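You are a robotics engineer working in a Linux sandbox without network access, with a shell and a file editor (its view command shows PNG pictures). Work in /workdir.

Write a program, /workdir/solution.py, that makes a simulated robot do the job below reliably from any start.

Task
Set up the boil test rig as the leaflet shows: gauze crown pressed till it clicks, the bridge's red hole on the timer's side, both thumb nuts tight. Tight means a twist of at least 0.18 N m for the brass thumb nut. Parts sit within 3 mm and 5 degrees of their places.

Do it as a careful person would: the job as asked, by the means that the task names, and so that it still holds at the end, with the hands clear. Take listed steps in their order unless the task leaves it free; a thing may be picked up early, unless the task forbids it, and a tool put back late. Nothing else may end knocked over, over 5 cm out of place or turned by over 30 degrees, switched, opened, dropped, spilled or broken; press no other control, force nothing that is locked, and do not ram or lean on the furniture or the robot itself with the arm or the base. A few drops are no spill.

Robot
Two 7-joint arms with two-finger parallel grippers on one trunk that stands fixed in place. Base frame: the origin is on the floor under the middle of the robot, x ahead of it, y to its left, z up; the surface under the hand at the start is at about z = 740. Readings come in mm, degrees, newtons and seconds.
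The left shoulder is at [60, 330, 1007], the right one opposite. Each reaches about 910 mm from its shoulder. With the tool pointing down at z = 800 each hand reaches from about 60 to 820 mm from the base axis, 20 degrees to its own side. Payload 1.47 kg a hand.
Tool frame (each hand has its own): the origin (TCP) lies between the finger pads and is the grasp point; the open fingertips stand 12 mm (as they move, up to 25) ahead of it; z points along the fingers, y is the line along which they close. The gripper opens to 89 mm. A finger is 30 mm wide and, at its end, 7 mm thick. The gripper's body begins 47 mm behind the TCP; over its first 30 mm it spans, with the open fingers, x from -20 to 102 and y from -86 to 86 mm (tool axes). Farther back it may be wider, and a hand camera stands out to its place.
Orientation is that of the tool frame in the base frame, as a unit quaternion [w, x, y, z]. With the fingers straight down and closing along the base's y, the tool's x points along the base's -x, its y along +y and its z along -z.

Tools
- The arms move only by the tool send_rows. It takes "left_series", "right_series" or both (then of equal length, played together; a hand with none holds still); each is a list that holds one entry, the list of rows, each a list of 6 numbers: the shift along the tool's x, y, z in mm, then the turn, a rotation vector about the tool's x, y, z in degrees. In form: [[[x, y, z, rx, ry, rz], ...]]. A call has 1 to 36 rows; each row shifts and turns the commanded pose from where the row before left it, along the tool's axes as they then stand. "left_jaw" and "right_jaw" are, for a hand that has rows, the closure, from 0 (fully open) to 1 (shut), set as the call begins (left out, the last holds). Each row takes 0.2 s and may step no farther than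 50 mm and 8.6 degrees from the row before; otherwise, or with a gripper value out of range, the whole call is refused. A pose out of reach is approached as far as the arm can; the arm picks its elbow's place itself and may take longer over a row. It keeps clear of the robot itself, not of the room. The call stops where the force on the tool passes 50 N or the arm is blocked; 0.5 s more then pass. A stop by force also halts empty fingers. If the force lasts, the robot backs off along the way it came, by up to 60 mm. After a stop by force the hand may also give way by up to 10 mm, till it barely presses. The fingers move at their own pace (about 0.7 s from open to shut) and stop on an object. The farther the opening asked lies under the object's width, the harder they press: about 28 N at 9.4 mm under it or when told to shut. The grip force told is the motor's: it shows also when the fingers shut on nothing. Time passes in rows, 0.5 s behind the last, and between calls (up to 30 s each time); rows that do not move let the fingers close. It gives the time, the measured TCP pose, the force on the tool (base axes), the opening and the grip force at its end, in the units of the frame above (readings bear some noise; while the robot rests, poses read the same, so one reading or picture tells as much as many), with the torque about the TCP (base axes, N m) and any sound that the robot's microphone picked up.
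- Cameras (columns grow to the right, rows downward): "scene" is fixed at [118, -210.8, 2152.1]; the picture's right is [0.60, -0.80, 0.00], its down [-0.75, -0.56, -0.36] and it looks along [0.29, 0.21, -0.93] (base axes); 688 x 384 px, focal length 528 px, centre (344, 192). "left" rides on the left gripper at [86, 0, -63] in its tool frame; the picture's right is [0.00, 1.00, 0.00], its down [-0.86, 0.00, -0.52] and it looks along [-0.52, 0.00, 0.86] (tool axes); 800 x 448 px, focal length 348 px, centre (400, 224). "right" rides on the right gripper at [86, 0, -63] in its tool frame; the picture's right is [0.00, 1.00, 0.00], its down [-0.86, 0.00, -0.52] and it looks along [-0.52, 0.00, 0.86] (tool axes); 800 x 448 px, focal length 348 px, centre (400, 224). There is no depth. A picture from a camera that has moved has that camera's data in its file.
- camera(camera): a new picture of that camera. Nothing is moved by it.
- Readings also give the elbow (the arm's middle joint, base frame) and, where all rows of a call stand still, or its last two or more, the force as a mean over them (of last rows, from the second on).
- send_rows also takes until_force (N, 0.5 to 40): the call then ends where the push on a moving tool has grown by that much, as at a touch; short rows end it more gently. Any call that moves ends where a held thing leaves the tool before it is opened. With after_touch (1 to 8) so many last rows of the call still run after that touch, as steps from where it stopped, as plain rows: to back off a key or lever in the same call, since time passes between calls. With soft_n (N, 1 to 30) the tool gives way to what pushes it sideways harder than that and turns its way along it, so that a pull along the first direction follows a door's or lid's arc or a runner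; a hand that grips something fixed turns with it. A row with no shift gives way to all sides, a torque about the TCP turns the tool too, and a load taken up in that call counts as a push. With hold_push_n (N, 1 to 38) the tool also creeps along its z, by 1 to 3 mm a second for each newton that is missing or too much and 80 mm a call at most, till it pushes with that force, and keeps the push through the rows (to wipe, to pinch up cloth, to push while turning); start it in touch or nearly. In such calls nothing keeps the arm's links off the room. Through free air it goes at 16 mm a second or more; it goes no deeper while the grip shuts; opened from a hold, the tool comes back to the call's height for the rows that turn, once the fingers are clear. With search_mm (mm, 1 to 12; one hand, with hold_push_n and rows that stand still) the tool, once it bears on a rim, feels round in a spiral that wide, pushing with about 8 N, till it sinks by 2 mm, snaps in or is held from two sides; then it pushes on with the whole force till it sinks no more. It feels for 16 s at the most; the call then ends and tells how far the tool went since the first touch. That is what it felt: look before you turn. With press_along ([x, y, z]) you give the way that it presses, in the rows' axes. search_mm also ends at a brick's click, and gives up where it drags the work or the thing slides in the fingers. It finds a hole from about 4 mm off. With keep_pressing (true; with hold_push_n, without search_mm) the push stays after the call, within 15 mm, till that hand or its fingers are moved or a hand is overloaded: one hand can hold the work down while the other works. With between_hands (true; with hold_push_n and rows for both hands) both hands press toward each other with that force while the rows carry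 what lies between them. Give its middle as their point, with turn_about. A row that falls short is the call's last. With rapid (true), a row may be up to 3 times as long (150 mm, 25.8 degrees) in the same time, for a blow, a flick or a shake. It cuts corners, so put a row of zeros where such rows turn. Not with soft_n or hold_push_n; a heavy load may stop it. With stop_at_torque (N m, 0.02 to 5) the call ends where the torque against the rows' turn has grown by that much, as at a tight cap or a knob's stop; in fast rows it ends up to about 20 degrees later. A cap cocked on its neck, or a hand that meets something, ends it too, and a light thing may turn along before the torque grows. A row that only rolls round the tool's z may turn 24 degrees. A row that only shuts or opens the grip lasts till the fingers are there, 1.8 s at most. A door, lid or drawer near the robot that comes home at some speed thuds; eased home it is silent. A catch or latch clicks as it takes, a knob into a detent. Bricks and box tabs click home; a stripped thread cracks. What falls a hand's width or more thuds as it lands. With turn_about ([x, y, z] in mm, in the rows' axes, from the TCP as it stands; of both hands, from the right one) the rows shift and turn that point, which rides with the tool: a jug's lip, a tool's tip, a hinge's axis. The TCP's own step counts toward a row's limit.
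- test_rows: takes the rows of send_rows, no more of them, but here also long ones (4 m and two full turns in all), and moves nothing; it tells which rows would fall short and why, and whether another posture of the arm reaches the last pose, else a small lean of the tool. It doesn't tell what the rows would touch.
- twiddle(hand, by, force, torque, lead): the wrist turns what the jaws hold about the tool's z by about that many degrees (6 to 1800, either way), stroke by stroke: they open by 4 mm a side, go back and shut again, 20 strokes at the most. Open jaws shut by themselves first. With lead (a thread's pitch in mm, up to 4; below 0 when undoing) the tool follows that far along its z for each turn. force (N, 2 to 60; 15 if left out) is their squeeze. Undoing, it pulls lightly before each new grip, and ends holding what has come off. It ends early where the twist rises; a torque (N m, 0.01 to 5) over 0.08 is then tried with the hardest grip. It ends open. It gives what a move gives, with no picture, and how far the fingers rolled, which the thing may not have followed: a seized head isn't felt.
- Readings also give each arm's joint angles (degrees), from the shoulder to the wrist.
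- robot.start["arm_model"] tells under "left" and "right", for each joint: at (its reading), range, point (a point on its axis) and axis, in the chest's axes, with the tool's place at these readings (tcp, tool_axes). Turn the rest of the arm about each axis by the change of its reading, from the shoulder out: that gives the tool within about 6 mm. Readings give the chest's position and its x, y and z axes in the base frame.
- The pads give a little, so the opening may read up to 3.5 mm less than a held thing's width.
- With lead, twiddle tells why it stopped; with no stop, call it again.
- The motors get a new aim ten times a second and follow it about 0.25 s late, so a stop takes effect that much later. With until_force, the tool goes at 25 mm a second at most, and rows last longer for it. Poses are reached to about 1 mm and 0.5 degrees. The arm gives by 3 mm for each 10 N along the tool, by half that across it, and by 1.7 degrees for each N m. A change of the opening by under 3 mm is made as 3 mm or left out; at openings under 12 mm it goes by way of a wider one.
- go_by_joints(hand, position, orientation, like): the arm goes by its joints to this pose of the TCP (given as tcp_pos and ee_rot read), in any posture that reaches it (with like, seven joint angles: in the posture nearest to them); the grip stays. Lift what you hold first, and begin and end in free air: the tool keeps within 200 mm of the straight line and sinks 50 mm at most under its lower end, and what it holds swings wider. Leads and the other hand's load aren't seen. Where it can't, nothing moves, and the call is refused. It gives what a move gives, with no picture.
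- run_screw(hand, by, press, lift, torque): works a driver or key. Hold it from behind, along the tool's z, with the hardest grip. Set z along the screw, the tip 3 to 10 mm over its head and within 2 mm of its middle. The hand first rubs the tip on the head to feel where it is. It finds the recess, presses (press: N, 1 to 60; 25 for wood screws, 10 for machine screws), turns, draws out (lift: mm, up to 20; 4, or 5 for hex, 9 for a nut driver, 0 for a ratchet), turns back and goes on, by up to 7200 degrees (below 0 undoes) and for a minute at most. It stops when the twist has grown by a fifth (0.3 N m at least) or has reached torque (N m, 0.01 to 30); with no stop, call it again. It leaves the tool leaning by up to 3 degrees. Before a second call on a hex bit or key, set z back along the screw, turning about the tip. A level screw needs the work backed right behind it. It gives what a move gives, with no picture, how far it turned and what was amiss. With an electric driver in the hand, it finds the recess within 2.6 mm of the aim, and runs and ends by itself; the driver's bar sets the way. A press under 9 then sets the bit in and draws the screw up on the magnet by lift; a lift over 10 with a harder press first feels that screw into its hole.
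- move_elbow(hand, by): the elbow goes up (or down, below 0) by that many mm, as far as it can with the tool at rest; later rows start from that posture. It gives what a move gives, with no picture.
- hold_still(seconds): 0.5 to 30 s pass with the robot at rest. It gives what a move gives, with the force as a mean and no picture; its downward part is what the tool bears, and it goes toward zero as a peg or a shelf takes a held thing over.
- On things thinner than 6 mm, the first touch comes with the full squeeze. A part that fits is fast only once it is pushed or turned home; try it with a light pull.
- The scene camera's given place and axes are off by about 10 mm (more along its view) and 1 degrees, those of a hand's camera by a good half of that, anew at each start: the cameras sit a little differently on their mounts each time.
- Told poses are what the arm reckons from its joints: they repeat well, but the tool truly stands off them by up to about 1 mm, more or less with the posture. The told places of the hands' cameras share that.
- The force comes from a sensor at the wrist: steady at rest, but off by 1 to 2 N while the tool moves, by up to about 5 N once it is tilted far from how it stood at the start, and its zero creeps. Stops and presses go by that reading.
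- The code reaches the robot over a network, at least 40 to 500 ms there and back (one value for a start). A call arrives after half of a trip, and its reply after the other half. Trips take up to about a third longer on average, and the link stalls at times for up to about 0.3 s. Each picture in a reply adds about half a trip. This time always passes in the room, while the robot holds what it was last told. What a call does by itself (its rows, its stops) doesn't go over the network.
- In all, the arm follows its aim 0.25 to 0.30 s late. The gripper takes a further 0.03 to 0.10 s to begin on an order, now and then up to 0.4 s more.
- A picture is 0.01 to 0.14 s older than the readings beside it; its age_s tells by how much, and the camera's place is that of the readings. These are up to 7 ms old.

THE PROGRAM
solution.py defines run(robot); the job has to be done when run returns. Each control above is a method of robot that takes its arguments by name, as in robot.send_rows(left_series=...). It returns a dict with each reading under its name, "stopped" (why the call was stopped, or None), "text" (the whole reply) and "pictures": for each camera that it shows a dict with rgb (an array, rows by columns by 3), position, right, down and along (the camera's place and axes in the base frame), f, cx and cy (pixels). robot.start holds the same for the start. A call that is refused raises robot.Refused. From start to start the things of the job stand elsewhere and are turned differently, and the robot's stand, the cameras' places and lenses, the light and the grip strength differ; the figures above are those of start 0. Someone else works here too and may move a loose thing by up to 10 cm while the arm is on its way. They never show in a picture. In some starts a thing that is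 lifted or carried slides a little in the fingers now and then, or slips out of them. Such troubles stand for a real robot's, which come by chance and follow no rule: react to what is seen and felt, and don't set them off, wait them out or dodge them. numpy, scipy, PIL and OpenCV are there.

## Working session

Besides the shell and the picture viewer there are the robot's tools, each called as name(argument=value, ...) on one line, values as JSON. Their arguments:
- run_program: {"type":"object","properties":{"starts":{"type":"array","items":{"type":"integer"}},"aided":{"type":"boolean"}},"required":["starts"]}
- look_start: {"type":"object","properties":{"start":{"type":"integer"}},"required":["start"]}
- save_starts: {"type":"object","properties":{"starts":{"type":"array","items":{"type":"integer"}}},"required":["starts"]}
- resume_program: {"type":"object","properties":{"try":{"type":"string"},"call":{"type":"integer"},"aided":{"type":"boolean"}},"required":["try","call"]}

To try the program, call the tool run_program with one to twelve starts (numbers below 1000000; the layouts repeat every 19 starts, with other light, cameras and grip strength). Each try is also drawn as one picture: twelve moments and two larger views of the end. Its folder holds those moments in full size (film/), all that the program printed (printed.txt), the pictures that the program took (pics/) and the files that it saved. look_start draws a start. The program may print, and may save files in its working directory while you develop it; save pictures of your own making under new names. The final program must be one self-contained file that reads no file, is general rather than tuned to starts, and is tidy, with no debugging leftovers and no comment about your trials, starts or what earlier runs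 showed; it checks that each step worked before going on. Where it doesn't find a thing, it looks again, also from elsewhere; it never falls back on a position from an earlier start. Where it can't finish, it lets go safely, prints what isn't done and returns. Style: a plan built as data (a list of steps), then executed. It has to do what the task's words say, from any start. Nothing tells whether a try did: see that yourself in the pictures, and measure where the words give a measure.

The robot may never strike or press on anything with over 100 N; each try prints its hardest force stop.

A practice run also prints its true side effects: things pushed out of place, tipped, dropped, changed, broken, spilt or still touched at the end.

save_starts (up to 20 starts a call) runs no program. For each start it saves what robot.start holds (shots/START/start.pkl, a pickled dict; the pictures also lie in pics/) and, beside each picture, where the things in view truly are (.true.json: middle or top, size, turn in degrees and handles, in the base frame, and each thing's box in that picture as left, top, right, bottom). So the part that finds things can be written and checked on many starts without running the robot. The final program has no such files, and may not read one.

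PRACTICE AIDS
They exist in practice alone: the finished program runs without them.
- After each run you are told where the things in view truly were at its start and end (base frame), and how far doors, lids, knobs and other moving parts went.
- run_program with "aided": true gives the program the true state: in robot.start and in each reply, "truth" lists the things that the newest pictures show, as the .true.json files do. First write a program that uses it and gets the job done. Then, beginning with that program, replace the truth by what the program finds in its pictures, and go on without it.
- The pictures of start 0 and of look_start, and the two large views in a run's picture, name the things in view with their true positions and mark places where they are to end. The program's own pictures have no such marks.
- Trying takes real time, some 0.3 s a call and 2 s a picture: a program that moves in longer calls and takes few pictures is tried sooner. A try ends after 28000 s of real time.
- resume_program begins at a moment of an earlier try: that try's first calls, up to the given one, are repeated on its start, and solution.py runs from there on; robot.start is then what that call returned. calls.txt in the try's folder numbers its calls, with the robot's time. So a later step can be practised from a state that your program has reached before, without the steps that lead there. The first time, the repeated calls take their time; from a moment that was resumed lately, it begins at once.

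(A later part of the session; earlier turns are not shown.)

```bash
cd /workdir; wc -l src/*.py; cat src/45_grips.py | head -220
```

```text
  129 src/10_geometry.py
  144 src/20_shapes.py
  165 src/25_models.py
  195 src/30_vision.py
  180 src/35_search.py
  173 src/40_arm.py
  153 src/45_grips.py
   54 src/48_plan.py
  287 src/50_bench.py
  401 src/60_job.py
   20 src/90_run.py
 1901 total


# ---------------------------------------------------------------- grips

SPREADS = (13, 10, 8, 6)    # how much wider than a thing the fingers may open round it
FALL = 6.0                  # how far above the board a thing that was upside down may be let go


@dataclass
class Grips:
    """Ways to hold a thing: tool poses in its frame, its width there, and costs for any use and for seating it."""
    poses: np.ndarray
    widths: np.ndarray
    costs: np.ndarray
    snags: np.ndarray


SLIGHT = (0, 4, -4, 8, -8, 14, -14, 22, -22, 32, -32, 45, -45)
ALL_ROUND = (*SLIGHT, 180, *(sign * pitch for pitch in range(60, 180, 15) for sign in (1, -1)))


def pinches(width, band, depths, places=((0, 0, 0),), pitches=ALL_ROUND, slides=(0,), snag=lambda pitch: 0):
    """Grips on a band of heights, at places (x, y, yaw); the fingertips reach so deep into the band."""
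    rows = []
    for (x, y, yaw), pitch, depth, slide in product(places, pitches, depths, slides):
        R = facing(yaw, pitch)
        z = band[1] - depth / 2 if abs(pitch) <= 90 else band[0] + depth / 2
        tcp = (x, y, z) + R @ (slide, 0, max(depth / 2, 6 * abs(R[2, 0])) - finger_reach(width))
        if not slide or abs(R[2, 0]) > .3:
            rows.append((pose(R, tcp), width, .5 * depths.index(depth) + abs(slide) / 12, snag(pitch)))
    return rows


def slants(width, half, band, yaw=0, pitches=(45, -45, 135, -135), snag=np.inf):
    """Grips for tipping a low thing over: they keep clear of the side, and of the end of a band, that lie opposite."""
    rows = []
    for R in facing(yaw, pitches):
        tip = np.mean(band) * Z + 2 ** .5 * R[:, 2] * (np.array([half, half, np.ptp(band) / 2]) - 12.6)
        rows.append((pose(R, tip - finger_reach(width) * R[:, 2]), width, 1, snag))
    return rows


def round_about(yaws, radius=0.0):
    """Places round an axis, where the fingers close along the radius; the camera on either side."""
    return [(*(radius * spin(Z, yaw)[:2, 0]), yaw + turn) for yaw in yaws for turn in (90, -90)]


def thermometer_grips(length):
    """Across the dial, best so that the camera sees the tip; only for shifting it, by the stem or the dial's faces."""
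    rows = pinches(34, (length - 12, length), (11,), slides=(0, 8, -8), snag=lambda pitch: 9 * (-70 < pitch < -15))
    for back, pitch, side in product((34, 48, 62), (80, 92, 120, 135), (1, -1)):
        R = facing(0, side * pitch)
        rows.append((pose(R, (length - back) * Z + (3.8 - finger_reach(4)) * R[:, 2]), 4, 1.5, np.inf))
    for side, slide in product((1, -1), (0, 7, -7)):
        R = np.c_[side * Y, side * Z, X]
        rows.append((pose(R, (-7.5 - finger_reach(12), slide, length - 6)), 12, 1 + abs(slide) / 12, np.inf))
    return rows


def grips_on(name, rows):
    """A grip is better near the thing's middle, and for seating when that lies beyond the fingers in the picture."""
    poses, widths, costs, snags = (np.array(column, float) for column in zip(*rows))
    middles = middles_of(SHAPES[name], inverse(poses))
    pads = (poses @ shift(20 * Z))[:, :3, 3]
    levers = np.linalg.norm((pads - SHAPES[name].middle)[:, :2], axis=1)
    return Grips(poses, widths, costs + levers / 40, snags + np.maximum(middles[:, 0] - 10, 0) / 20)


GRIPS = {name: grips_on(name, rows) for name, rows in {
    "pad": pinches(57.8, (0, 12), (6.5, 5), slides=(0, 10, -10)),
    "cup": pinches(52.4, (3, 16.3), (10, 8.5), slides=(0, 10, -10)),
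    "wick": pinches(43, (0, 22), (9.4, 7.9), slides=(0, 8, -8)),
    "crown": pinches(52.6, (0, 16), (11, 8), slides=(0, 10, -10)),
    "stand": pinches(73, (0, 63), (28, 17), round_about(range(0, 91, 15))),
    "pot": pinches(62.6, (0, 58.4), (20, 13), round_about(range(45, 136, 15))),
    "lid": pinches(17, (9, 24.2), (12, 9), pitches=SLIGHT),
    "screen": pinches(3, (0, 84), (16, 11, 8), round_about(range(-70, 71, 20), 58.7)),
    "post": pinches(13.8, (0, 140), (34, 22), pitches=SLIGHT)
            + [row for low in (70, 95) for row in slants(13.8, 6.8, (low, 140), 0, (45, -45), 2)],
    "bridge": pinches(29.8, (0, 9.8), (7.5, 6), list(product((0,), (22, -22, 40, -40, 58, -58), (90, -90))), SLIGHT),
    "nut": pinches(29.6, (5.9, 15), (9, 7), pitches=(2, -2, 6, -6, *ALL_ROUND), snag=lambda pitch: (pitch / 6) ** 2)
           + slants(29.6, 15, (0, 15), 0, (45, -45)) + slants(29.6, 15 + FALL, (0, 15), 0, (135, -135)),
    "blue": thermometer_grips(94),
    "red": thermometer_grips(116),
    "timer": pinches(29.6, (0, 18), (11, 8), round_about([0]), slides=(0, 9, -9))
             + pinches(43.6, (0, 18), (11, 8), round_about([90]), slides=(0, 9, -9))
             + slants(29.6, 21.5, (0, 18), 90) + slants(43.6, 14.5, (0, 18)),
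}.items()}


def clearance(tools, boxes, points, far):
    """How far the boxes of a hand keep from the points (up to far), and from the ground, at each tool pose."""
    corners = np.array([list(product(*box.T)) for box in boxes]).reshape(-1, 3)
    world = corners @ tools[:, :3, :3].swapaxes(1, 2) + tools[:, None, :3, 3]
    points = points[((points > world.min((0, 1)) - far) & (points < world.max((0, 1)) + far)).all(1)]
    origin, cell = corners.min(0) - far - 16, 8.0
    near = np.zeros(((corners.max(0) + far + 24 - origin) // cell).astype(int), bool)
    for lo, hi in ((boxes + [[-far], [far]] - origin) // cell).astype(int):
        near[lo[0]:hi[0] + 1, lo[1]:hi[1] + 1, lo[2]:hi[2] + 1] = True
    back, gaps = inverse(tools @ shift(origin)).astype(np.float32), np.full(len(tools), far)
    points, boxes = points.T.astype(np.float32), (boxes - origin).astype(np.float32)
    for part in np.array_split(np.arange(len(tools)), len(tools) * points.shape[1] // 100000 + 1):
        local = back[part, :3, :3] @ points + back[part, :3, 3:]
        cells = (np.clip(local[:, k] / cell, 0, size - 1).astype(np.int32) for k, size in enumerate(near.shape))
        owner, index = np.nonzero(near[tuple(cells)])
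        np.minimum.at(gaps, part[owner], outside_boxes(local[owner, :, index], boxes).min(0))
    return gaps, (world[..., 2] - ground(world)).min(1)


def approaching(width):
    """The room that the hand takes when it comes along its fingers."""
    return gripper_boxes(min(width, OPEN)) - [APPROACH * Z, 0 * Z]


def opening(tool, width, obstacles):
    """The opening round a thing that leaves the most room both inside and outside the fingers."""
    def margin(spread):
        outside = clearance(np.array([tool, shift(4 * Z) @ tool]), approaching(width + spread), obstacles, 8.0)[0]
        return min(spread / 2, outside.mean() + spread / 100)
    return min(width + max(SPREADS, key=margin), OPEN)


def turns_of(name):
    """Turns about its z that leave a thing as it is."""
    return pose(spin(Z, np.arange(0, 360, RESTS[name][1] or 15)))


def handling(arm, name, T, grips, obstacles, rise):
    """What each grip costs on a thing at T that has to rise or sink there, and the best tool pose for it."""
    tools = T @ turns_of(name) @ grips.poses[:, None]
    lean = angle(tools[..., :3, 2], -Z)
    costs = np.where(lean < 66, (lean / 30) ** 2, np.inf)
    for lift in (0, rise):
        alive = np.isfinite(costs)
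        costs[alive] += arm.strain(shift(lift * Z) @ tools[alive]) / 2
    own = carry(T, SHAPES[name].skin[::len(SHAPES[name].skin) // 500 + 1])
    for width in np.unique(grips.widths):
        shut, opened = gripper_boxes(width), approaching(width + min(SPREADS))
        tests = ((opened, obstacles, 0), (shut[2:], own, 0), (opened, own, 0), (shut, obstacles, 0),
                 (shut, obstacles, min(rise, 40) / 2), (shut, obstacles, min(rise, 40)))
        for boxes, points, lift in tests:
            alive = np.isfinite(costs) & (grips.widths == width)[:, None]
            if alive.any():
                gap, height = clearance(shift(lift * Z) @ tools[alive], boxes, points, 8.0)
                tight = (points is obstacles) * ((1 - gap / 8) ** 2 + np.exp(-height / 2))
                costs[alive] += np.where(np.minimum(gap, height) > .8, tight, np.inf)
    alive = np.isfinite(costs)
    gap = arm.wrist_room(tools[alive], obstacles)
    reached = np.isfinite(arm.strain(tools[alive] @ shift(-APPROACH * Z)))
    costs[alive] += np.where(reached & (gap > 5), np.exp((20 - gap) / 8), np.inf)
    repeats = sum(np.exp(-(((tools - tool) / (.4, .4, .4, 25)) ** 2).sum((-1, -2))) for tool in arm.tried)
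    costs += 4 * np.maximum(repeats - 1, 0)
    return costs.min(1), tools[np.arange(len(tools)), costs.argmin(1)]
```

```bash
cd /workdir; cat src/60_job.py | head -520
```

```text
# ---------------------------------------------------------------- the job

TRIES, REPEATS = 12, 6     # attempts at one step, and steps that may be done over in all
HOVER = 22.0               # how far above its entry a part is measured for the last time
TOUCH, PUSH = 3.0, 9.0     # forces in N: for feeling, and for a part that binds on its way in
EASY, DETOUR = 9.0, 3.0    # the cost above which laying a part down on the way is weighed, and what that adds
SOFT = ("wick",)           # things that change their shape in the grip
SLENDER = ("post",)        # things that hang plumb, and whose outline tells their distance poorly
NUT_TWIST, NUT_LEAD, STROKE = .26, 1.25, 150    # N m, mm a turn, degrees
# Sideways offsets for a part that does not go in; more of them along the camera's view, where it measures worse.
NUDGES = ((0, 0), (0, 0), (1.7, 0), (-1.7, 0), (0, 1.4), (0, -1.4), (3.6, 0), (-3.6, 0))
# How a thing may slide between the fingers, in the tool frame.
SLIDES = np.array([shift((x, 0, z)) @ swing(spin(Y, turn), 18 * Z)
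                   for x, z, turn in product(range(-12, 13, 2), range(-6, 17, 2), range(-30, 31, 3))])


@dataclass
class Move:
    """One carry: a hand takes a thing at one tool pose and lets it go at another."""
    cost: float
    arm: Arm
    thing: Thing
    width: float
    take: np.ndarray
    leave: np.ndarray
    seats: bool


def rise_of(thing):
    """How far a thing has to go straight up before it is free."""
    if thing.name in THERMOMETERS and thing.pose[2, 2] > .9:
        return 60.0 if thing.pose[2, 3] < 30 else 165 - thing.pose[2, 3]
    return 45.0 if thing.name in ("post", "stand") else 30.0


def wound_back(arm, tool, step):
    """A tool pose turned about a stud so that the arm has the most room for a stroke from there."""
    tools = swing(spin(Z, np.arange(0, 360, 15)), step.seat[:3]) @ tool
    strains = np.minimum(arm.strain(tools), 10)
    costs = arm.strain(shift(30 * Z) @ tools) + sum(np.roll(strains, k) for k in range(STROKE // 15 + 1))
    return tools[costs.argmin()]


class Job(Bench):
    @property
    def todo(self):
        return [step for step in PLAN if all(thing.step is not step for thing in self.things)]

    def notice(self, thing, views):
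        """Heeds each part that is missing from views of another: it may be in the way now, or have left its seat."""
        covered = [other.step.host for other in self.things if other.step]
        for other in self.things:
            if other.loose and not other.lost and 0 < np.linalg.norm((other.middle - thing.middle)[:2]) < 260:
                if self.missing(other, views):
                    self.locate(other)
            elif other.step and other.name not in covered and self.missing(other, views):
                if self.missing(other, self.look_round(self.arm_for(other), other, 3)):
                    other.step = None
                    raise Trouble(f"the {other.name} has left its seat")

    def options(self, thing, T, rise):
        """For each hand, the costs and tool poses of the grips on a thing at T."""
        obstacles = self.obstacles(thing)
        return [handling(arm, thing.name, T, GRIPS[thing.name], obstacles, rise) for arm in self.arms]

    def link(self, thing, here, there, seats):
        """The best carry between two sets of options."""
        grips = GRIPS[thing.name]
        costs = np.array([a[0] + b[0] for a, b in zip(here, there)]) + grips.costs + (grips.snags if seats else 0)
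        hand, k = np.unravel_index(costs.argmin(), costs.shape)
        return Move(costs[hand, k], self.arms[hand], thing, grips.widths[k], here[hand][1][k], there[hand][1][k], seats)

    def ends(self, thing, step):
        return (self.options(thing, thing.pose, rise_of(thing)),
                self.options(thing, shift(step.drop * Z) @ step.pose, step.entry + HOVER))

    def stages(self, thing):
        """Poses in which a thing can be laid down: on the freest spot of each third of the board, turned every way."""
        shape, spots, poses = thing.shape, np.c_[spots_in(*BOARD, 20), np.zeros(16 * 38)], []
        others = cKDTree(self.obstacles(thing)[:, :2])
        lying = -90 if thing.name == "screen" and thing.pose[2, 0] > .7 else 90
        tilts = (90,) if thing.name in THERMOMETERS else (0, lying, 180)[:1 + np.sum(thing.pose[2, 2] < (.5, -.5))]
        for tilt in tilts:
            for R in spin(Z, np.arange(0, 360 if tilt else RESTS[thing.name][1] or 1, 45)) @ spin(Y, tilt):
                laid = settle(shape, pose(R, spots - R @ shape.middle))
                hull = shape.hull @ R.T + laid[:, None, :3, 3]
                room = np.minimum(others.query(hull[..., :2])[0], 20 + 2 * np.minimum(
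                    hull[..., :2] - BOARD[0], BOARD[1] - hull[..., :2]).min(-1)).min(1)
                merit = np.where((room > 25) & (ground(hull) == BOARD_Z).all(1), np.minimum(room, 70), -np.inf)
                merit -= np.linalg.norm(spots - thing.middle, axis=1) / 40
                for third in (spots[:, 1] < -130, np.abs(spots[:, 1]) < 130, spots[:, 1] > 130):
                    k = np.flatnonzero(third)[merit[third].argmax()]
                    poses += [laid[k]] * bool(np.isfinite(merit[k]))
        return poses

    def plan(self, thing, step):
        """The next carry: into the seat, or to a free spot from which other grips get it there."""
        here, there = self.ends(thing, step)
        best = self.link(thing, here, there, True)
        poses = self.stages(thing) if best.cost > EASY else []
        takes = leaves = [self.options(thing, T, 30) for T in poses]
        if thing.pose[2, 2] < -.5:
            leaves = [self.options(thing, shift(FALL * Z) @ T, 30) for T in poses]
        rests = [self.link(thing, take, there, True).cost for take in takes]
        hops = np.array([[self.link(thing, take, leave, False).cost + DETOUR for leave in leaves] for take in takes])
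        for _ in range(3):
            rests = [min(rest, *(hop + rests)) for rest, hop in zip(rests, hops)]
        for leave, rest in zip(leaves, rests):
            first = self.link(thing, here, leave, False)
            first.cost += DETOUR + rest
            best = min(best, first, key=lambda move: move.cost)
        if not np.isfinite(best.cost):
            raise Trouble(f"no hand can get at the {thing.name}")
        return best

    def take(self, move):
        """Grips a thing where a last look shows it."""
        arm, thing, scene = move.arm, move.thing, self.scene(move.thing)
        wide, planned = opening(move.take, move.width, self.obstacles(thing)), inverse(move.take) @ thing.pose
        before = move.take @ shift(-APPROACH * Z)
        self.travel(arm, before, wide)
        views = [arm.view()]
        seen = fit(thing.shape, thing.pose, views, scene, (4, 3, 2, 1.5), (1, 1, .1, .03, .03, .03))
        if support(thing.shape, seen, views, scene)[0] < .25 or apart(seen, thing.pose)[0] > 3.5:
            raise Trouble(f"the {thing.name} does not show where it was")
        take = seen @ inverse(planned)
        arm.send(line(arm.tool, take @ shift(-APPROACH * .8 * Z), 5) + line(take @ shift(-APPROACH * .8 * Z), take, 5), until_force=5)
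        if apart(arm.tool, take)[0] < 3:
            arm.grip(move.width - 10)
        if not arm.gripping or not -(13 if thing.name in SOFT else 7) < arm.width - move.width < 4:
            arm.grip(wide)
            arm.move(before)
            raise Trouble(f"the fingers did not get round the {thing.name}")
        found = inverse(arm.tool) @ seen
        arm.load, arm.hold = thing, shift((found - planned)[:3, 3] * (1, 0, 1)) @ planned
        self.inspect(arm, fresh=True)

    def lift(self, move):
        arm, down = move.arm, move.arm.tool
        if arm.move(shift(rise_of(move.thing) * Z) @ down, 5, until_force=12) and arm.gripping:
            arm.move(down, 5, until_force=TOUCH)
            self.release(arm, move.width)
            raise Trouble(f"the {move.thing.name} did not come up")
        self.inspect(arm)

    def nudge(self, arm, step):
        """Slides the load to the middle of its seat and presses it down; lifted, it might take its host along."""
        tool = self.aim(arm, step.pose)
        height = (arm.tool @ arm.hold)[2, 3] - step.seat[2]
        arm.move(shift(height * Z) @ tool, .5, until_force=TOUCH)
        arm.move(shift(-(max(height, 0) + 3.5) * Z) @ arm.tool, 2, until_force=PUSH)

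    def inspect(self, arm, fresh=False):
        """Measures how the load sits in the hand, just after it is gripped or when it may have slid."""
        view, shape = arm.view(), arm.load.shape
        views, scene = [view.within(arm.tool)], [(s, inverse(arm.tool) @ T) for s, T in self.scene(arm.load)]
        search, slid = Search(arm.load.name, views), SLIDES @ arm.hold

        def refit(T, slack):
            return fit(shape, T, views, scene, (4, 3, 2, 1.5), slack, pivot=18 * Z)

        def stray(poses):
            change = np.array(poses) - arm.hold
            return np.linalg.norm(change[:, :3, :3] @ shape.hull[:24].T + change[:, :3, 3:], axis=1).mean(1)

        if not arm.gripping:
            raise Trouble(f"the {arm.load.name} slipped out of the fingers")
        if arm.load.name in SOFT:
            return view
        holds, trust = [refit(arm.hold, (.7, .2, .2, .4, .5, .7)) if fresh else arm.hold], .1
        if arm.load.name in SLENDER:
            holds, trust = [refit(arm.hold, (.1, .3, 3, .4, .03, .7))], .3
        sunk = shift(np.outer((0, 3, 6, 9), -arm.tool[2, :3] * (1, 0, 1))) @ arm.hold
        likely = search.leaders(slid, search.rate(slid, 1) - stray(slid) / 150, 4, 4)
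        holds += [refit(T, (2, .2, 2, .4, 3, .7)) for T in (*sunk, *likely)]
        holds.insert(2, fit(shape, arm.hold, views, scene, (8, 5, 3, 2, 1.5), (2, .5, 2, 2, 3, 3), pivot=18 * Z))
        shares, counts = np.transpose([support(shape, T, views, scene) for T in holds])
        shares *= np.sqrt(np.minimum(counts / (counts[0] + 1), 1))
        favour = np.pad((trust, .05, .01), (0, len(holds) - 3)) - .7 * stray(holds) / (counts[0] + 10)
        arm.hold = holds[np.argmax(shares + favour)]
        if shares.max() < .15 and counts[0] > 25:
            raise Trouble(f"the {arm.load.name} is not in the hand as it should be")
        return view

    def aim(self, arm, seat):
        """The tool pose that puts the load in a seat."""
        tool = nearest_alike(arm.load.name, seat, arm.tool @ arm.hold) @ inverse(arm.hold)
        boxes = approaching(arm.width + min(SPREADS)) + [[2.5], [-2.5]]
        free = np.min(clearance(tool[None], boxes, self.obstacles(arm.load), 8.0)) > 0
        if not free or apart(tool, arm.tool)[1] > 35 or not np.isfinite(arm.strain(tool[None])[0]):
            raise Trouble(f"the {arm.load.name} has slid too far in the fingers")
        return tool

    def seat_of(self, step, view, arm):
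        """A step's seat, from where its host shows in a view."""
        host = next(thing for thing in self.things if thing.name == step.host)
        scene = self.scene(host, arm.load) + ([(arm.load.shape, arm.tool @ arm.hold)] if arm.load else [])
        seen = fit(host.shape, host.pose, [view], scene, (3, 2, 1.5), (.3, .3, .01, .003, .003, .05))
        x, y, z = step.seat[:3]
        return pose(step.pose[:3, :3], (*(seen[:2, 3] + seen[:2, :2] @ (x, y)), z))

    def lower(self, arm, tool, entry):
        """Lowers the load straight onto a tool pose till it touches; tells how far above that it stopped."""
        top = shift((entry + 4) * Z) @ tool
        arm.send(line(arm.tool, top, 5) + line(top, shift(-3.5 * Z) @ tool, 3), until_force=TOUCH)
        if not arm.gripping:
            raise Trouble(f"the {arm.load.name} slipped out of the fingers")
        return arm.tool[2, 3] - tool[2, 3]

    def release(self, arm, width):
        thing = arm.load
        thing.pose, arm.load = arm.tool @ arm.hold, None
        arm.grip(opening(arm.tool, width, self.obstacles(thing)))
        arm.move(arm.tool @ shift(-APPROACH * Z), 10)

    def lay(self, arm, tool, width):
        """Lays the load down on a free spot."""
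        self.travel(arm, shift(35 * Z) @ tool)
        self.lower(arm, shift(-6 * Z) @ tool, 30)
        self.release(arm, width)

    def bring(self, arm, step, hover):
        """Carries the load to just over its seat. Where the way down is narrow, it is measured again before."""
        def shaft(foot):
            return np.array([arm.nearest(shift(height * Z) @ foot, LEAN, 0) for height in range(0, 160, 5)])

        tools = shaft(hover)
        top = np.argmax(np.where(np.isfinite(arm.strain(tools)), np.minimum(self.room(arm, tools), ROOMY - 2), 0))
        self.travel(arm, tools[top])
        if top:
            self.inspect(arm)
            tools = shaft(shift((step.entry + HOVER) * Z) @ self.aim(arm, step.pose))
            if arm.send(line(arm.tool, tools[top], 5) + list(tools[top - 1::-1]), until_force=TOUCH + 1):
                raise Trouble(f"the {step.part} met something on its way down")

    def insert(self, move, step):
        """Feels the load into its seat; if it stops high, lifts it, measures again and tries a little aside."""
        arm, hover, home = move.arm, shift((step.entry + HOVER) * Z), step.drop + 2.2
        screws = step.finish == "tighten"
        self.bring(arm, step, hover @ (wound_back(arm, move.leave, step) if screws else move.leave))
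        weight = arm.weigh() if screws else 0
        for along, across in NUDGES:
            seat = self.seat_of(step, self.inspect(arm), arm)
            side = unit(arm.tool[:3, 1] * (1, 1, 0))
            tool = shift(along * np.cross(side, Z) + across * side) @ self.aim(arm, seat)
            height = self.lower(arm, tool, step.entry)
            if home < height < .9 * step.entry - 1:
                arm.move(shift(-3.5 * Z) @ tool, 3, until_force=PUSH)
                height = arm.tool[2, 3] - tool[2, 3]
            if height < home and (not screws or self.catch(arm, weight)):
                return
            arm.move(hover @ tool, 10)
        raise Trouble(f"the {step.part} does not go into its seat")

    def catch(self, arm, weight):
        """Turns a nut onto its stud under a light push. The thread holds if the post then hangs on the nut."""
        tools = swing(spin(Z, -np.linspace(0, STROKE, 21)), (arm.tool @ arm.hold)[:3, 3]) @ arm.tool
        count = np.cumprod(np.isfinite(arm.strain(shift(6 * Z) @ tools[1:]))).sum()
        arm.send(list(tools[:count + 1]), hold_push_n=TOUCH, press_along=(-arm.tool[2, :3]).tolist())
        down = arm.tool
        holds = arm.move(shift(6 * Z) @ down, 2, until_force=4) or arm.weigh() > weight + .45
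        arm.move(shift(-3 * Z) @ down, 2, until_force=PUSH)
        return bool(holds)

    def over(self, thing, step, width):
        """Brings an empty hand over a part in its seat; gives the arm and the tool pose for gripping it."""
        there = self.options(thing, step.pose, 25)
        move = self.link(thing, there, there, True)
        if not np.isfinite(move.cost):
            raise Trouble(f"no hand can get at the {thing.name}")
        self.travel(move.arm, move.take @ shift(-25 * Z), width)
        return move.arm, move.take

    def press(self, thing, step):
        """Presses on the crown's rim with both fingertips, harder and harder, till it clicks."""
        width = 36
        arm, tool = self.over(thing, step, width)
        R = turn_onto(tool[:3, 2], -Z) @ tool[:3, :3]
        top = pose(R, (*thing.pose[:2, 3], step.seat[2] + 16 + finger_reach(width)))
        arm.move(shift(12 * Z) @ top)
        arm.move(shift(-2 * Z) @ top, 2, until_force=TOUCH)
        for force in (14, 20, 27, 36):
            if not arm.clicked:
                arm.send([arm.tool] * 8, hold_push_n=force)
        thing.clicked = arm.clicked
        arm.move(shift(APPROACH * Z) @ top, 10)
        if not thing.clicked:
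            raise Trouble("the crown did not click")

    def tighten(self, thing, step):
        """Runs a nut down, a few strokes at a time so that the hand stays over it; then presses its post home again."""
        width, tight = 46, False
        arm, tool = self.over(thing, step, width)
        thing.pose = self.seat_of(step, arm.view(), arm)
        tool = thing.pose @ inverse(step.pose) @ tool
        for _ in range(14):
            if tight or arm.move(tool, 5, until_force=PUSH):
                break
            arm.reply = arm.robot.twiddle(hand=arm.hand, by=240, torque=NUT_TWIST, lead=NUT_LEAD)
            tight = "torque" in (arm.reply["stopped"] or "")
            if arm.width < width - 6:
                arm.grip(width)
        arm.move(tool @ shift(-25 * Z), 10)
        if not tight:
            raise Trouble("the nut does not get tight")
        arm.grip(14)
        arm.move(tool @ shift(-5 * Z), 2, until_force=PUSH)
        arm.move(tool @ shift(-APPROACH * Z), 10)

    def check(self, arm, thing, step):
        """Looks from two sides whether a part shows in its seat, and in no other pose better."""
        search = Search(thing.name, self.look_round(arm, thing, 2), self.scene(thing))
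        seat = nearest_alike(thing.name, step.pose, thing.pose)
        poses = search.seated(seat), search.near(thing.pose)[0]
        shares = [search.share(T) for T in poses]
        thing.pose = poses[int(shares[1] > shares[0] + (.015 if RESTS[thing.name][1] else .09))]
        self.notice(thing, search.views)
        if max(shares) < .36 or search.tint(thing.pose) < TINTED or not sits(thing, step):
            raise Trouble(f"the {thing.name} does not show in its seat")

    def recover(self):
        """Empties the hands after a trouble: what is still held is laid down, what fell is looked for below."""
        for arm in self.arms:
            thing = arm.load
            if thing and arm.gripping:
                grip, obstacles = Grips(inverse(arm.hold)[None], np.array([arm.width]), 0, 0), self.obstacles(thing)
                ways = [handling(arm, thing.name, T, grip, obstacles, 30) for T in self.stages(thing)]
                cost, tool = min(((costs[0], tools[0]) for costs, tools in ways), key=lambda way: way[0], default=(np.inf, None))
                if not np.isfinite(cost):
                    tool = self.anywhere(arm)
                self.lay(arm, tool, arm.width)
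            elif thing:
                thing.pose, arm.load = settle(thing.shape, arm.tool @ arm.hold), None

    def anywhere(self, arm):
        """The tool pose that lays the load down as it is held, on the nearest free spot."""
        held, thing = arm.tool @ arm.hold, arm.load
        spots = np.c_[spots_in(*BOARD, 30), np.zeros(11 * 25)]
        laid = settle(thing.shape, shift(spots - middles_of(thing.shape, held)) @ held)
        tools = laid @ inverse(arm.hold)
        free = cKDTree(self.obstacles(thing)[:, :2]).query(spots[:, :2])[0]
        return tools[np.argmax(np.minimum(free, 120) - 10 * arm.strain(tools) - 200 * (ground(spots) != BOARD_Z))]

    def attempt(self, thing, step):
        """One try at a step. Tells whether it is done; the part may have been shifted to a better place instead."""
        arm = self.arm_for(thing)
        if not thing.clicked:
            views = self.locate(thing)
            if not views:
                raise Trouble(f"the {thing.name} is not to be found")
            self.notice(thing, views)
            above = step.drop * bool(step.finish)
            if not sits(thing, step, above, 1 if step.finish else .85):
                move = self.plan(thing, step)
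                arm, thing.nudged = move.arm, move.seats and not thing.nudged and sits(thing, step, above, 2)
                arm.tried += [move.take, move.leave]
                self.take(move)
                if thing.nudged:
                    self.nudge(arm, step)
                else:
                    self.lift(move)
                    if not move.seats:
                        self.lay(arm, move.leave, move.width)
                        return False
                    self.insert(move, step)
                self.release(arm, move.width)
                thing.clicked = arm.clicked and step.finish == "press"
            if step.finish and not thing.clicked:
                getattr(self, step.finish)(thing, step)
        self.check(arm, thing, step)
        thing.step = step
        print("Done:", step.text)
        return True

    def persist(self, text, attempt):
        """Repeats an attempt till it tells that it is done; after many troubles, everything is looked at anew."""
        troubles = 0
        for _ in range(TRIES):
            try:
                self.recover()
                if troubles == 3 and self.things:
                    troubles = 0
                    self.review()
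                if attempt():
                    return
            except (Trouble, self.arms[0].robot.Refused) as trouble:
                troubles += 1
                print(f"{text}: {trouble}")
        raise Trouble("it failed too often")

    def do(self, step):
        """Works at a step, with the handiest part, till it is done or an earlier one has to be done again."""
        def effort(thing):
            return 0 if sits(thing, step, step.entry, 3) else self.link(thing, *self.ends(thing, step), True).cost

        for arm in self.arms:
            arm.tried = []
        thing = min((thing for thing in self.things if thing.name == step.part and thing.loose), key=effort)
        self.persist(step.text, lambda: step is not self.todo[0] or self.attempt(thing, step))
```

```bash
cd /workdir; cat dev/drops.py | head -80; cat src/50_bench.py | head -300; cat src/90_run.py
```

```text
"""dev/drops.py CASES : plans for parts lying every way at a few places"""
exec(open('/workdir/dev/core.py').read());exec(open('/workdir/dev/state.py').read())
import re
K={'pad':0,'cup':1,'wick':2,'crown':3,'stand':4,'pot':5,'lid':6,'screen':8,'post':10,'bridge':11,'nut':13,'blue':14,'red':15,'timer':16}
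def at_step(run,k):
    n=pickle.load(open(glob.glob('/workdir/runs/'+run+'*')[0]+'/ck%d.pkl'%k,'rb'))['n'];recs=pickle.load(open(glob.glob('/workdir/runs/'+run+'*')[0]+'/pics.pkl','rb'))
    return job_at(run,min(r['n'] for r in recs if r['n']>n))
def drop(j,x,R,dice):
    others=cKDTree(j.obstacles(x)[:,:2])
    for _ in range(999):
        Rz=spin(Z,dice.uniform(0,360))@R;T=settle(x.shape,pose(Rz,np.r_[dice.uniform((-230,-430),(60,430)),0]-Rz@x.shape.middle));h=carry(T,x.shape.hull)
        if others.query(h[:,:2])[0].min()>8 and np.ptp(ground(h))==0 and ground(h)[0]<0: return T
if __name__=='__main__':
  dice=np.random.default_rng(int(os.environ.get('SEED',0)))
  for name,axis,tilt in eval(sys.argv[1]):
    for run in os.environ.get('RUNS','031_start81 031_start78').split():
        j,step=at_step(run,K[name]);x=[t for t in j.things if t.name==name and t.loose][0];t0=time.time()
        x.pose=drop(j,x,spin(axis,tilt)@spin(Z,-44*(name=='pot')),dice);m=x.middle.round(0)
        print(name,'xyz'[axis.argmax()],tilt,run[-2:],m[:2],rehearse(j,x,step),'%.0fs'%(time.time()-t0),flush=True)


# ---------------------------------------------------------------- the bench: what lies where, and ways over it

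LOOSE = ("bridge", "post", "post", "timer", "nut", "nut", "cup", "wick", "crown", "lid", "pad", "blue", "red",
         "pot", "stand", "screen", "screen")
THERMOMETERS = ("blue", "red")
AREA, WIDE_AREA = ((-300, -470), (180, 470)), ((-400, -580), (240, 580))
SURE = .32                     # the belief from which a thing counts as found
TINTED = .18                   # how much of its colours a thing in the rig has to show
ROOMY, NARROW = 20.0, 12.0     # the room that a hand and its load want across the bench, and on the way up or down
LEAN = 24                      # how far a hand may lean to get higher where it is at the end of its reach
TALLEST, ALOFT = 105.0, 240.0  # heights of the tool that clear a thing which may lie anywhere, and the whole rig
# For the left hand; the right one mirrors them. Lookouts: place in the base frame, yaw, pitch.
LOOKOUTS = (((400, 230, 1080), 20, -8), ((480, 80, 1080), 0, -8), ((480, 330, 1080), 0, 0))
PARKING = ((300, 540, 1050), 70, 0)
# Views of the board: point looked at, yaw, pitch.
OVERVIEWS = (((-170, 330), 30, -20), ((20, 300), 30, -10), ((-10, 280), 100, -15), ((-180, 200), 180, -20),
             ((-20, 230), 265, -15))


@dataclass(eq=False)
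class Thing:
    name: str
    pose: np.ndarray
    step: object = None      # the step that has put it into the rig
    clicked: bool = False    # it has snapped on
    lost: bool = False       # its pose is only a guess
    nudged: bool = False     # when it was last handled, it was only slid within its seat

    @property
    def loose(self):
        return self.name in LOOSE and not self.step

    @property
    def shape(self):
        return SHAPES[self.name]

    @property
    def middle(self):
        return middles_of(self.shape, self.pose)


def aimed(point, distance, R):
    """Tool poses from which the camera looks at a point."""
    return pose(R, point - R @ (LENS + distance * GAZE))


class Bench:
    """The robot's knowledge of the things, with the ways to look at them and to move among them."""

    def __init__(self, robot):
        self.arms = [Arm(robot, "right"), Arm(robot, "left")]
        self.things = []

    def scene(self, *but):
        return [(thing.shape, thing.pose) for thing in self.things if thing not in but]

    def obstacles(self, *but):
        points = np.vstack([np.zeros((0, 3))] + [carry(T, shape.skin) for shape, T in self.scene(*but)])
        points = points[points[:, 2] > ground(points) + .1]
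        return thinned(points[np.argsort(-points[:, 2])], 3.5)

    def room(self, arm, tools, *widths):
        """How far the wrist, the load, and the hand at some openings keep from everything else at each tool pose."""
        points = thinned(self.obstacles(arm.load), 8)
        gaps = [np.minimum(arm.wrist_room(tools, points), 30.0)]
        for width in widths:
            gaps += clearance(tools, gripper_boxes(width), points, 30.0)
        if arm.load:
            held, shape = tools @ arm.hold, arm.load.shape
            skin = thinned(np.vstack([shape.hull, shape.skin]), 8) @ held[:, :3, :3].swapaxes(1, 2) + held[:, None, :3, 3]
            beside = cKDTree(points).query(skin, distance_upper_bound=30)[0]
            gaps.append(np.minimum(beside, skin[..., 2] - ground(skin)).min(1))
        if any(thing.lost for thing in self.things):
            gaps.append(tools[:, 2, 3] - TALLEST)
        return np.min(gaps, 0)

    def station(self, arm, place, yaw, pitch):
        return inverse(arm.rig) @ pose(facing(arm.side * yaw, pitch), np.multiply(place, (1, arm.side, 1)))

    def park(self, arm):
        goal = self.station(arm, *PARKING)
        if apart(arm.tool, goal)[0] > 10:
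            self.swing_to(arm, goal)

    def travel(self, arm, goal, width=None):
        """Takes a hand to a pose, with the other one out of its way."""
        self.park(self.arms[arm is self.arms[0]])
        self.swing_to(arm, goal, width)
        arm.clicked = False

    def foot(self, arm, tool, widths):
        """The pose, no farther back along the fingers than needed, from which the way straight up is free."""
        feet = tool @ shift(np.outer(range(0, 100, 14), -Z))
        shafts = shift(np.outer(range(0, 200, 14), Z)) @ feet[:, None]
        if self.room(arm, shafts[0, 1:], *widths).min() >= NARROW:
            return tool
        rooms = self.room(arm, shafts.reshape(-1, 4, 4), *widths).reshape(len(feet), -1)
        rooms[:, 0] = np.minimum.accumulate([NARROW, *np.where(arm.solve(feet[1:])[1] < .5, rooms[1:, 0], -np.inf)])
        return feet[rooms.min(1).argmax()]

    def way_over(self, arm, start, goal, widths, lowest):
        """Rows by evenly turning joints from above a start to above a goal, no higher than needed."""
        ways = []
        for height in np.arange(max(min(start[2, 3], goal[2, 3]), lowest), max(start[2, 3], goal[2, 3], 360) + 1, 20):
            ends = np.array([arm.nearest(shift(max(height - T[2, 3], 0) * Z) @ T, LEAN) for T in (start, goal)])
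            joints, short = arm.solve(ends, 30)
            if short.max() < 2:
                legs = [self.room(arm, np.array([T, *line(T, end, 12)]), *openings)
                        for T, end, openings in zip((start, goal), ends, (widths[:1], widths))]
                across = self.room(arm, arm.forward(np.linspace(*joints, 40))[0], *widths).min()
                lacks = np.array([*(min(leg[0], NARROW) - leg.min() for leg in legs), ROOMY - across])
                ways.append((np.square(np.maximum(lacks, 0)).sum(), joints))
                if ways[-1][0] < 1:
                    break
        if not ways:
            raise Trouble(f"the {arm.hand} arm does not reach that far")
        joints = min(ways, key=lambda way: way[0])[1]
        dense = arm.forward(np.linspace(*joints, 11))[0]
        rows = int(10 * (np.array([apart(*pair) for pair in zip(dense, dense[1:])]) / (42, 7)).max()) + 2
        return list(arm.forward(np.linspace(*joints, rows))[0])

    def swing_to(self, arm, goal, width=None):
        """Out, up, over, down and in. The fingers are set aloft, and so is an empty arm that has twisted."""
        if arm.overstretched:
            arm.fold(arm.nearest(arm.tool))
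        refold = arm.twisted and not arm.load
        widths = [arm.width] if width is None else np.linspace(arm.width, width, 3)
        start, end = self.foot(arm, arm.tool, widths[:1]), self.foot(arm, goal, widths)
        over = self.way_over(arm, start, end, widths, ALOFT if refold else BENCH_Z)
        up, down, stopped = corners(arm.tool, start, over[0]), corners(over[-1], end, goal)[:-1] or [goal], None
        if up and np.ptp(widths) > 3:
            up, stopped = [], arm.send(up)
        stopped = stopped or arm.send(up + over[1:] + (over[-1:] + down) * (not refold), width)
        if refold and not stopped:
            arm.fold(over[-1])
            stopped = arm.send(down)
        if not stopped and max(apart(arm.tool, goal)) > 6:
            stopped = arm.move(goal, 10, until_force=8)
        if stopped or max(apart(arm.tool, goal)) > 6:
            raise Trouble(stopped or f"the {arm.hand} hand did not get where it was sent")

    def glance(self, arm, tool):
        """A view from a pose, or from as near to it as the arm reaches."""
        self.travel(arm, arm.nearest(tool), OPEN)
        return arm.view()

    def find_plate(self, arm):
        """Moves an arm's idea of the rig's frame to where its camera sees the plate."""
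        spots = spots_in((450, -250, 0), (850, 250, 1), 10) * (1, 1, 0) + PLATE_HEIGHT * Z
        poses = pose(spin(Z, np.arange(-24, 25, 6))[:, None], spots).reshape(-1, 4, 4)
        for lookout in LOOKOUTS:
            view = self.glance(arm, self.station(arm, *lookout))
            T, belief = Search("plate", [view]).best([inverse(arm.rig) @ poses], False)
            if belief > .25:
                return arm.reframe(pose(spin(Z, turn_of(T[:3, :3])[2]), T[:3, 3] * (1, 1, 0)), [view])
        raise Trouble("the base plate is not to be seen")

    def calibrate(self, arm):
        """Learns the camera's mount and the plate's pose from views all round it and one light touch."""
        plate, views = SHAPES["plate"], self.find_plate(arm)
        board = spots_in((*BOARD[0], BOARD_Z - 1), (*BOARD[1], BOARD_Z + 1))
        board = board[views[0].sees(board, ()) & (ground(board) == BOARD_Z)]
        arm.camera.wood = np.median(sample(views[0].rgb, views[0].project(board)[0]), 0)
        views += [self.glance(arm, pose(facing(arm.side * yaw), 190 * Z)) for yaw in (0, 85, 170, 255)]
        sightings = [Search("plate", [view]).near(np.eye(4))[0] for view in views]
        views = arm.reframe(calibrate(views, sightings), views)
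        views += [self.glance(arm, pose(facing(arm.side * yaw), 85 * Z)) for yaw in (255, 170, 0, 85)]
        over = pose(facing(arm.side * 90), (FRAME_AT[0], -arm.side * FRAME_AT[1], 45))
        self.travel(arm, shift(45 * Z) @ over, 0)
        arm.move(over)
        if not arm.move(shift(-35 * Z) @ over, 3, until_force=3):
            raise Trouble("the plate is not where it was seen")
        height = carry(arm.tool, [(x, 0, finger_reach(0)) for x in (-11, 11)])[:, 2].min()
        arm.move(shift(45 * Z) @ over)
        for reaches, face in (((8, 5, 3, 2), height), ((3, 2, 1.5), 0)):
            sightings = [fit(plate, np.eye(4), [view], (), reaches, (4, .6)) for view in views]
            views = arm.reframe(calibrate(views, sightings, face), views)
        if support(plate, np.eye(4), views)[0] < .3:
            raise Trouble("the camera does not show the plate clearly")
        return views[:5]

    def overview(self, arm):
        return [self.glance(arm, aimed((x, arm.side * y, BOARD_Z), 350, facing(arm.side * yaw, pitch)))
                for (x, y), yaw, pitch in OVERVIEWS]

    def unfold(self):
        for arm in self.arms:
            arm.fold(self.station(arm, *LOOKOUTS[0]))

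    def survey(self):
        """Finds the rig, the leaflet and all the parts."""
        high, views, self.things = [], [], []
        for arm in self.arms:
            high += self.calibrate(arm)
            views += self.overview(arm)
        self.things = [Thing("plate", np.eye(4)), Thing("board", np.eye(4))]
        feet = spots_in((100, -120, BENCH_Z - 1), (260, 120, BENCH_Z + 1))
        cards = pose(spin(Z, np.arange(-30, 31, 2))[:, None] @ spin(Y, 30), feet).reshape(-1, 4, 4)
        self.things.append(Thing("leaflet", Search("leaflet", high, self.scene()).best([cards], False)[0]))
        del high
        for name in LOOSE:
            self.arms[0].weigh()    # keeps the link to the robot awake during the long search
            tilts = RESTS[name][0][:3 if name in THERMOMETERS else 1]
            T, belief = Search(name, views, self.scene()).best(guesses(name, spots_in(*AREA), tilts))
            self.things.append(Thing(name, T, lost=belief < SURE))
        for thing in self.things:
            if thing.lost:
                self.locate(thing)
        return True

    def review(self):
        """Looks over the whole board again, and for each loose thing that is not where it was."""
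        views = [view for arm in self.arms for view in self.overview(arm)]
        for thing in self.things:
            if thing.loose and Search(thing.name, views, self.scene(thing)).near(thing.pose)[1] < SURE:
                self.locate(thing)

    def look_round(self, arm, thing, count, distances=(150, 200, 260)):
        """Views of a thing from different sides, where little hides it; the hand stays higher than it."""
        R = facing(*np.array(list(product(range(0, 360, 20), (-20, -5, 12, 28)))).T)
        tools = np.vstack([aimed(thing.middle, distance + thing.shape.radius, R) for distance in distances])
        costs = arm.strain(tools) / 2 + np.repeat(distances, len(R)) / 110
        points = carry(thing.pose, thing.shape.hull[:24])
        usable = np.isfinite(costs) & (tools[:, 2, 3] > points[:, 2].max() + 30)
        if not usable.any():
            return []
        tools, costs = tools[usable], costs[usable] + np.where(self.room(arm, tools[usable], OPEN) > ROOMY + 2, 0, np.inf)
        eyes = tools[:, :3, :3] @ LENS + tools[:, :3, 3]
        costs -= 3 * unit(eyes - thing.middle) @ thing.pose[:3, :3] @ thing.shape.front
        near = [(shape, inverse(T)) for shape, T in self.scene(thing)
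                if np.linalg.norm(middles_of(shape, T) - thing.middle) < shape.radius + 120]
        for k in np.flatnonzero(np.isfinite(costs)):
            costs[k] += 4 * np.any([shape.hides(carry(back, points), carry(back, eyes[k])) for shape, back in near], 0).mean()
        views = []
        while len(views) < count and np.isfinite(costs).any():
            k = np.argmin(costs + angle(tools[:, :3, 0], arm.tool[:3, 0]) / 200)
            views.append(self.glance(arm, tools[k]))
            costs += 4 * np.exp(-(angle(eyes - thing.middle, eyes[k] - thing.middle) / 30) ** 2)
        return views

    def arm_for(self, thing):
        return self.arms[int(thing.middle[1] + self.arms[0].rig[1, 3] > 0)]

    def examine(self, thing, views):
        """The best pose close to where a thing is thought to be, and the belief in it."""
        if not views:
            return thing.pose, 0
        search, middle = Search(thing.name, views, self.scene(thing)), thing.middle[:2]
        resting = guesses(thing.name, spots_in(middle - 20, middle + 20, 5), RESTS[thing.name][0])
        found = search.near(thing.pose), search.best(resting, gap=5)
        T, belief = search.choose(*(T for T, belief in found if belief > max(found[0][1], found[1][1]) - .09))
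        for step in PLAN:
            if step.part == thing.name and np.linalg.norm(thing.middle - middles_of(thing.shape, step.pose)) < 25:
                T = max(T, search.seated(nearest_alike(thing.name, step.pose, T)), key=search.share)
        share, count = support(thing.shape, T, views, search.scene)
        if ground(middles_of(thing.shape, T)) == 0 and search.tint(T) > TINTED:
            belief = max(belief, share - .1)    # in the rig, other things' edges lie too close for the cues
        return T, belief * min(count / 100, 1)

    def locate(self, thing):
        """Gives close views of a loose thing, or none; if it is gone, looks around there and then all over."""
        last, home, views, spots = thing.pose, thing.middle[:2], [], spots_in(*WIDE_AREA)
        for reach in (0, 150, 250, 1000, 1000):
            if reach == 150:
                views += self.look_round(self.arm_for(thing), thing, 3, (290, 340))
            elif reach == 250:
                views += [view for arm in self.arms for view in self.overview(arm)]
            if reach:
                around = spots[np.linalg.norm(spots - home, axis=1) < reach]
                thing.pose = Search(thing.name, views, self.scene(thing)).best(guesses(thing.name, around, RESTS[thing.name][0]))[0]
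            close = self.look_round(self.arm_for(thing), thing, 3)
            T, belief = self.examine(thing, close)
            thing.lost = belief < SURE
            if not thing.lost:
                thing.pose = T
                return close
            views += close
        thing.pose = last
        return []

    def missing(self, thing, views):
        """Whether views that should show a thing do not."""
        scene = self.scene(thing)
        share, count = support(thing.shape, fit(thing.shape, thing.pose, views, scene, (3, 2, 1.5), (1, 1)), views, scene)
        return share < .24 and count > 50


def run(robot):
    job = Job(robot)
    try:
        job.unfold()
        job.persist("finding the parts", job.survey)
        for _ in range(len(PLAN) + REPEATS):
            if job.todo:
                job.do(job.todo[0])
    except (Trouble, robot.Refused) as trouble:
        print("Gave up:", trouble)
    if job.todo:
        print("Not done:", "; ".join(step.text for step in job.todo))
    try:
        job.recover()
        for arm in job.arms:
            job.park(arm)
    except (Trouble, robot.Refused) as trouble:
        print("The hands could not be cleared:", trouble)
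```

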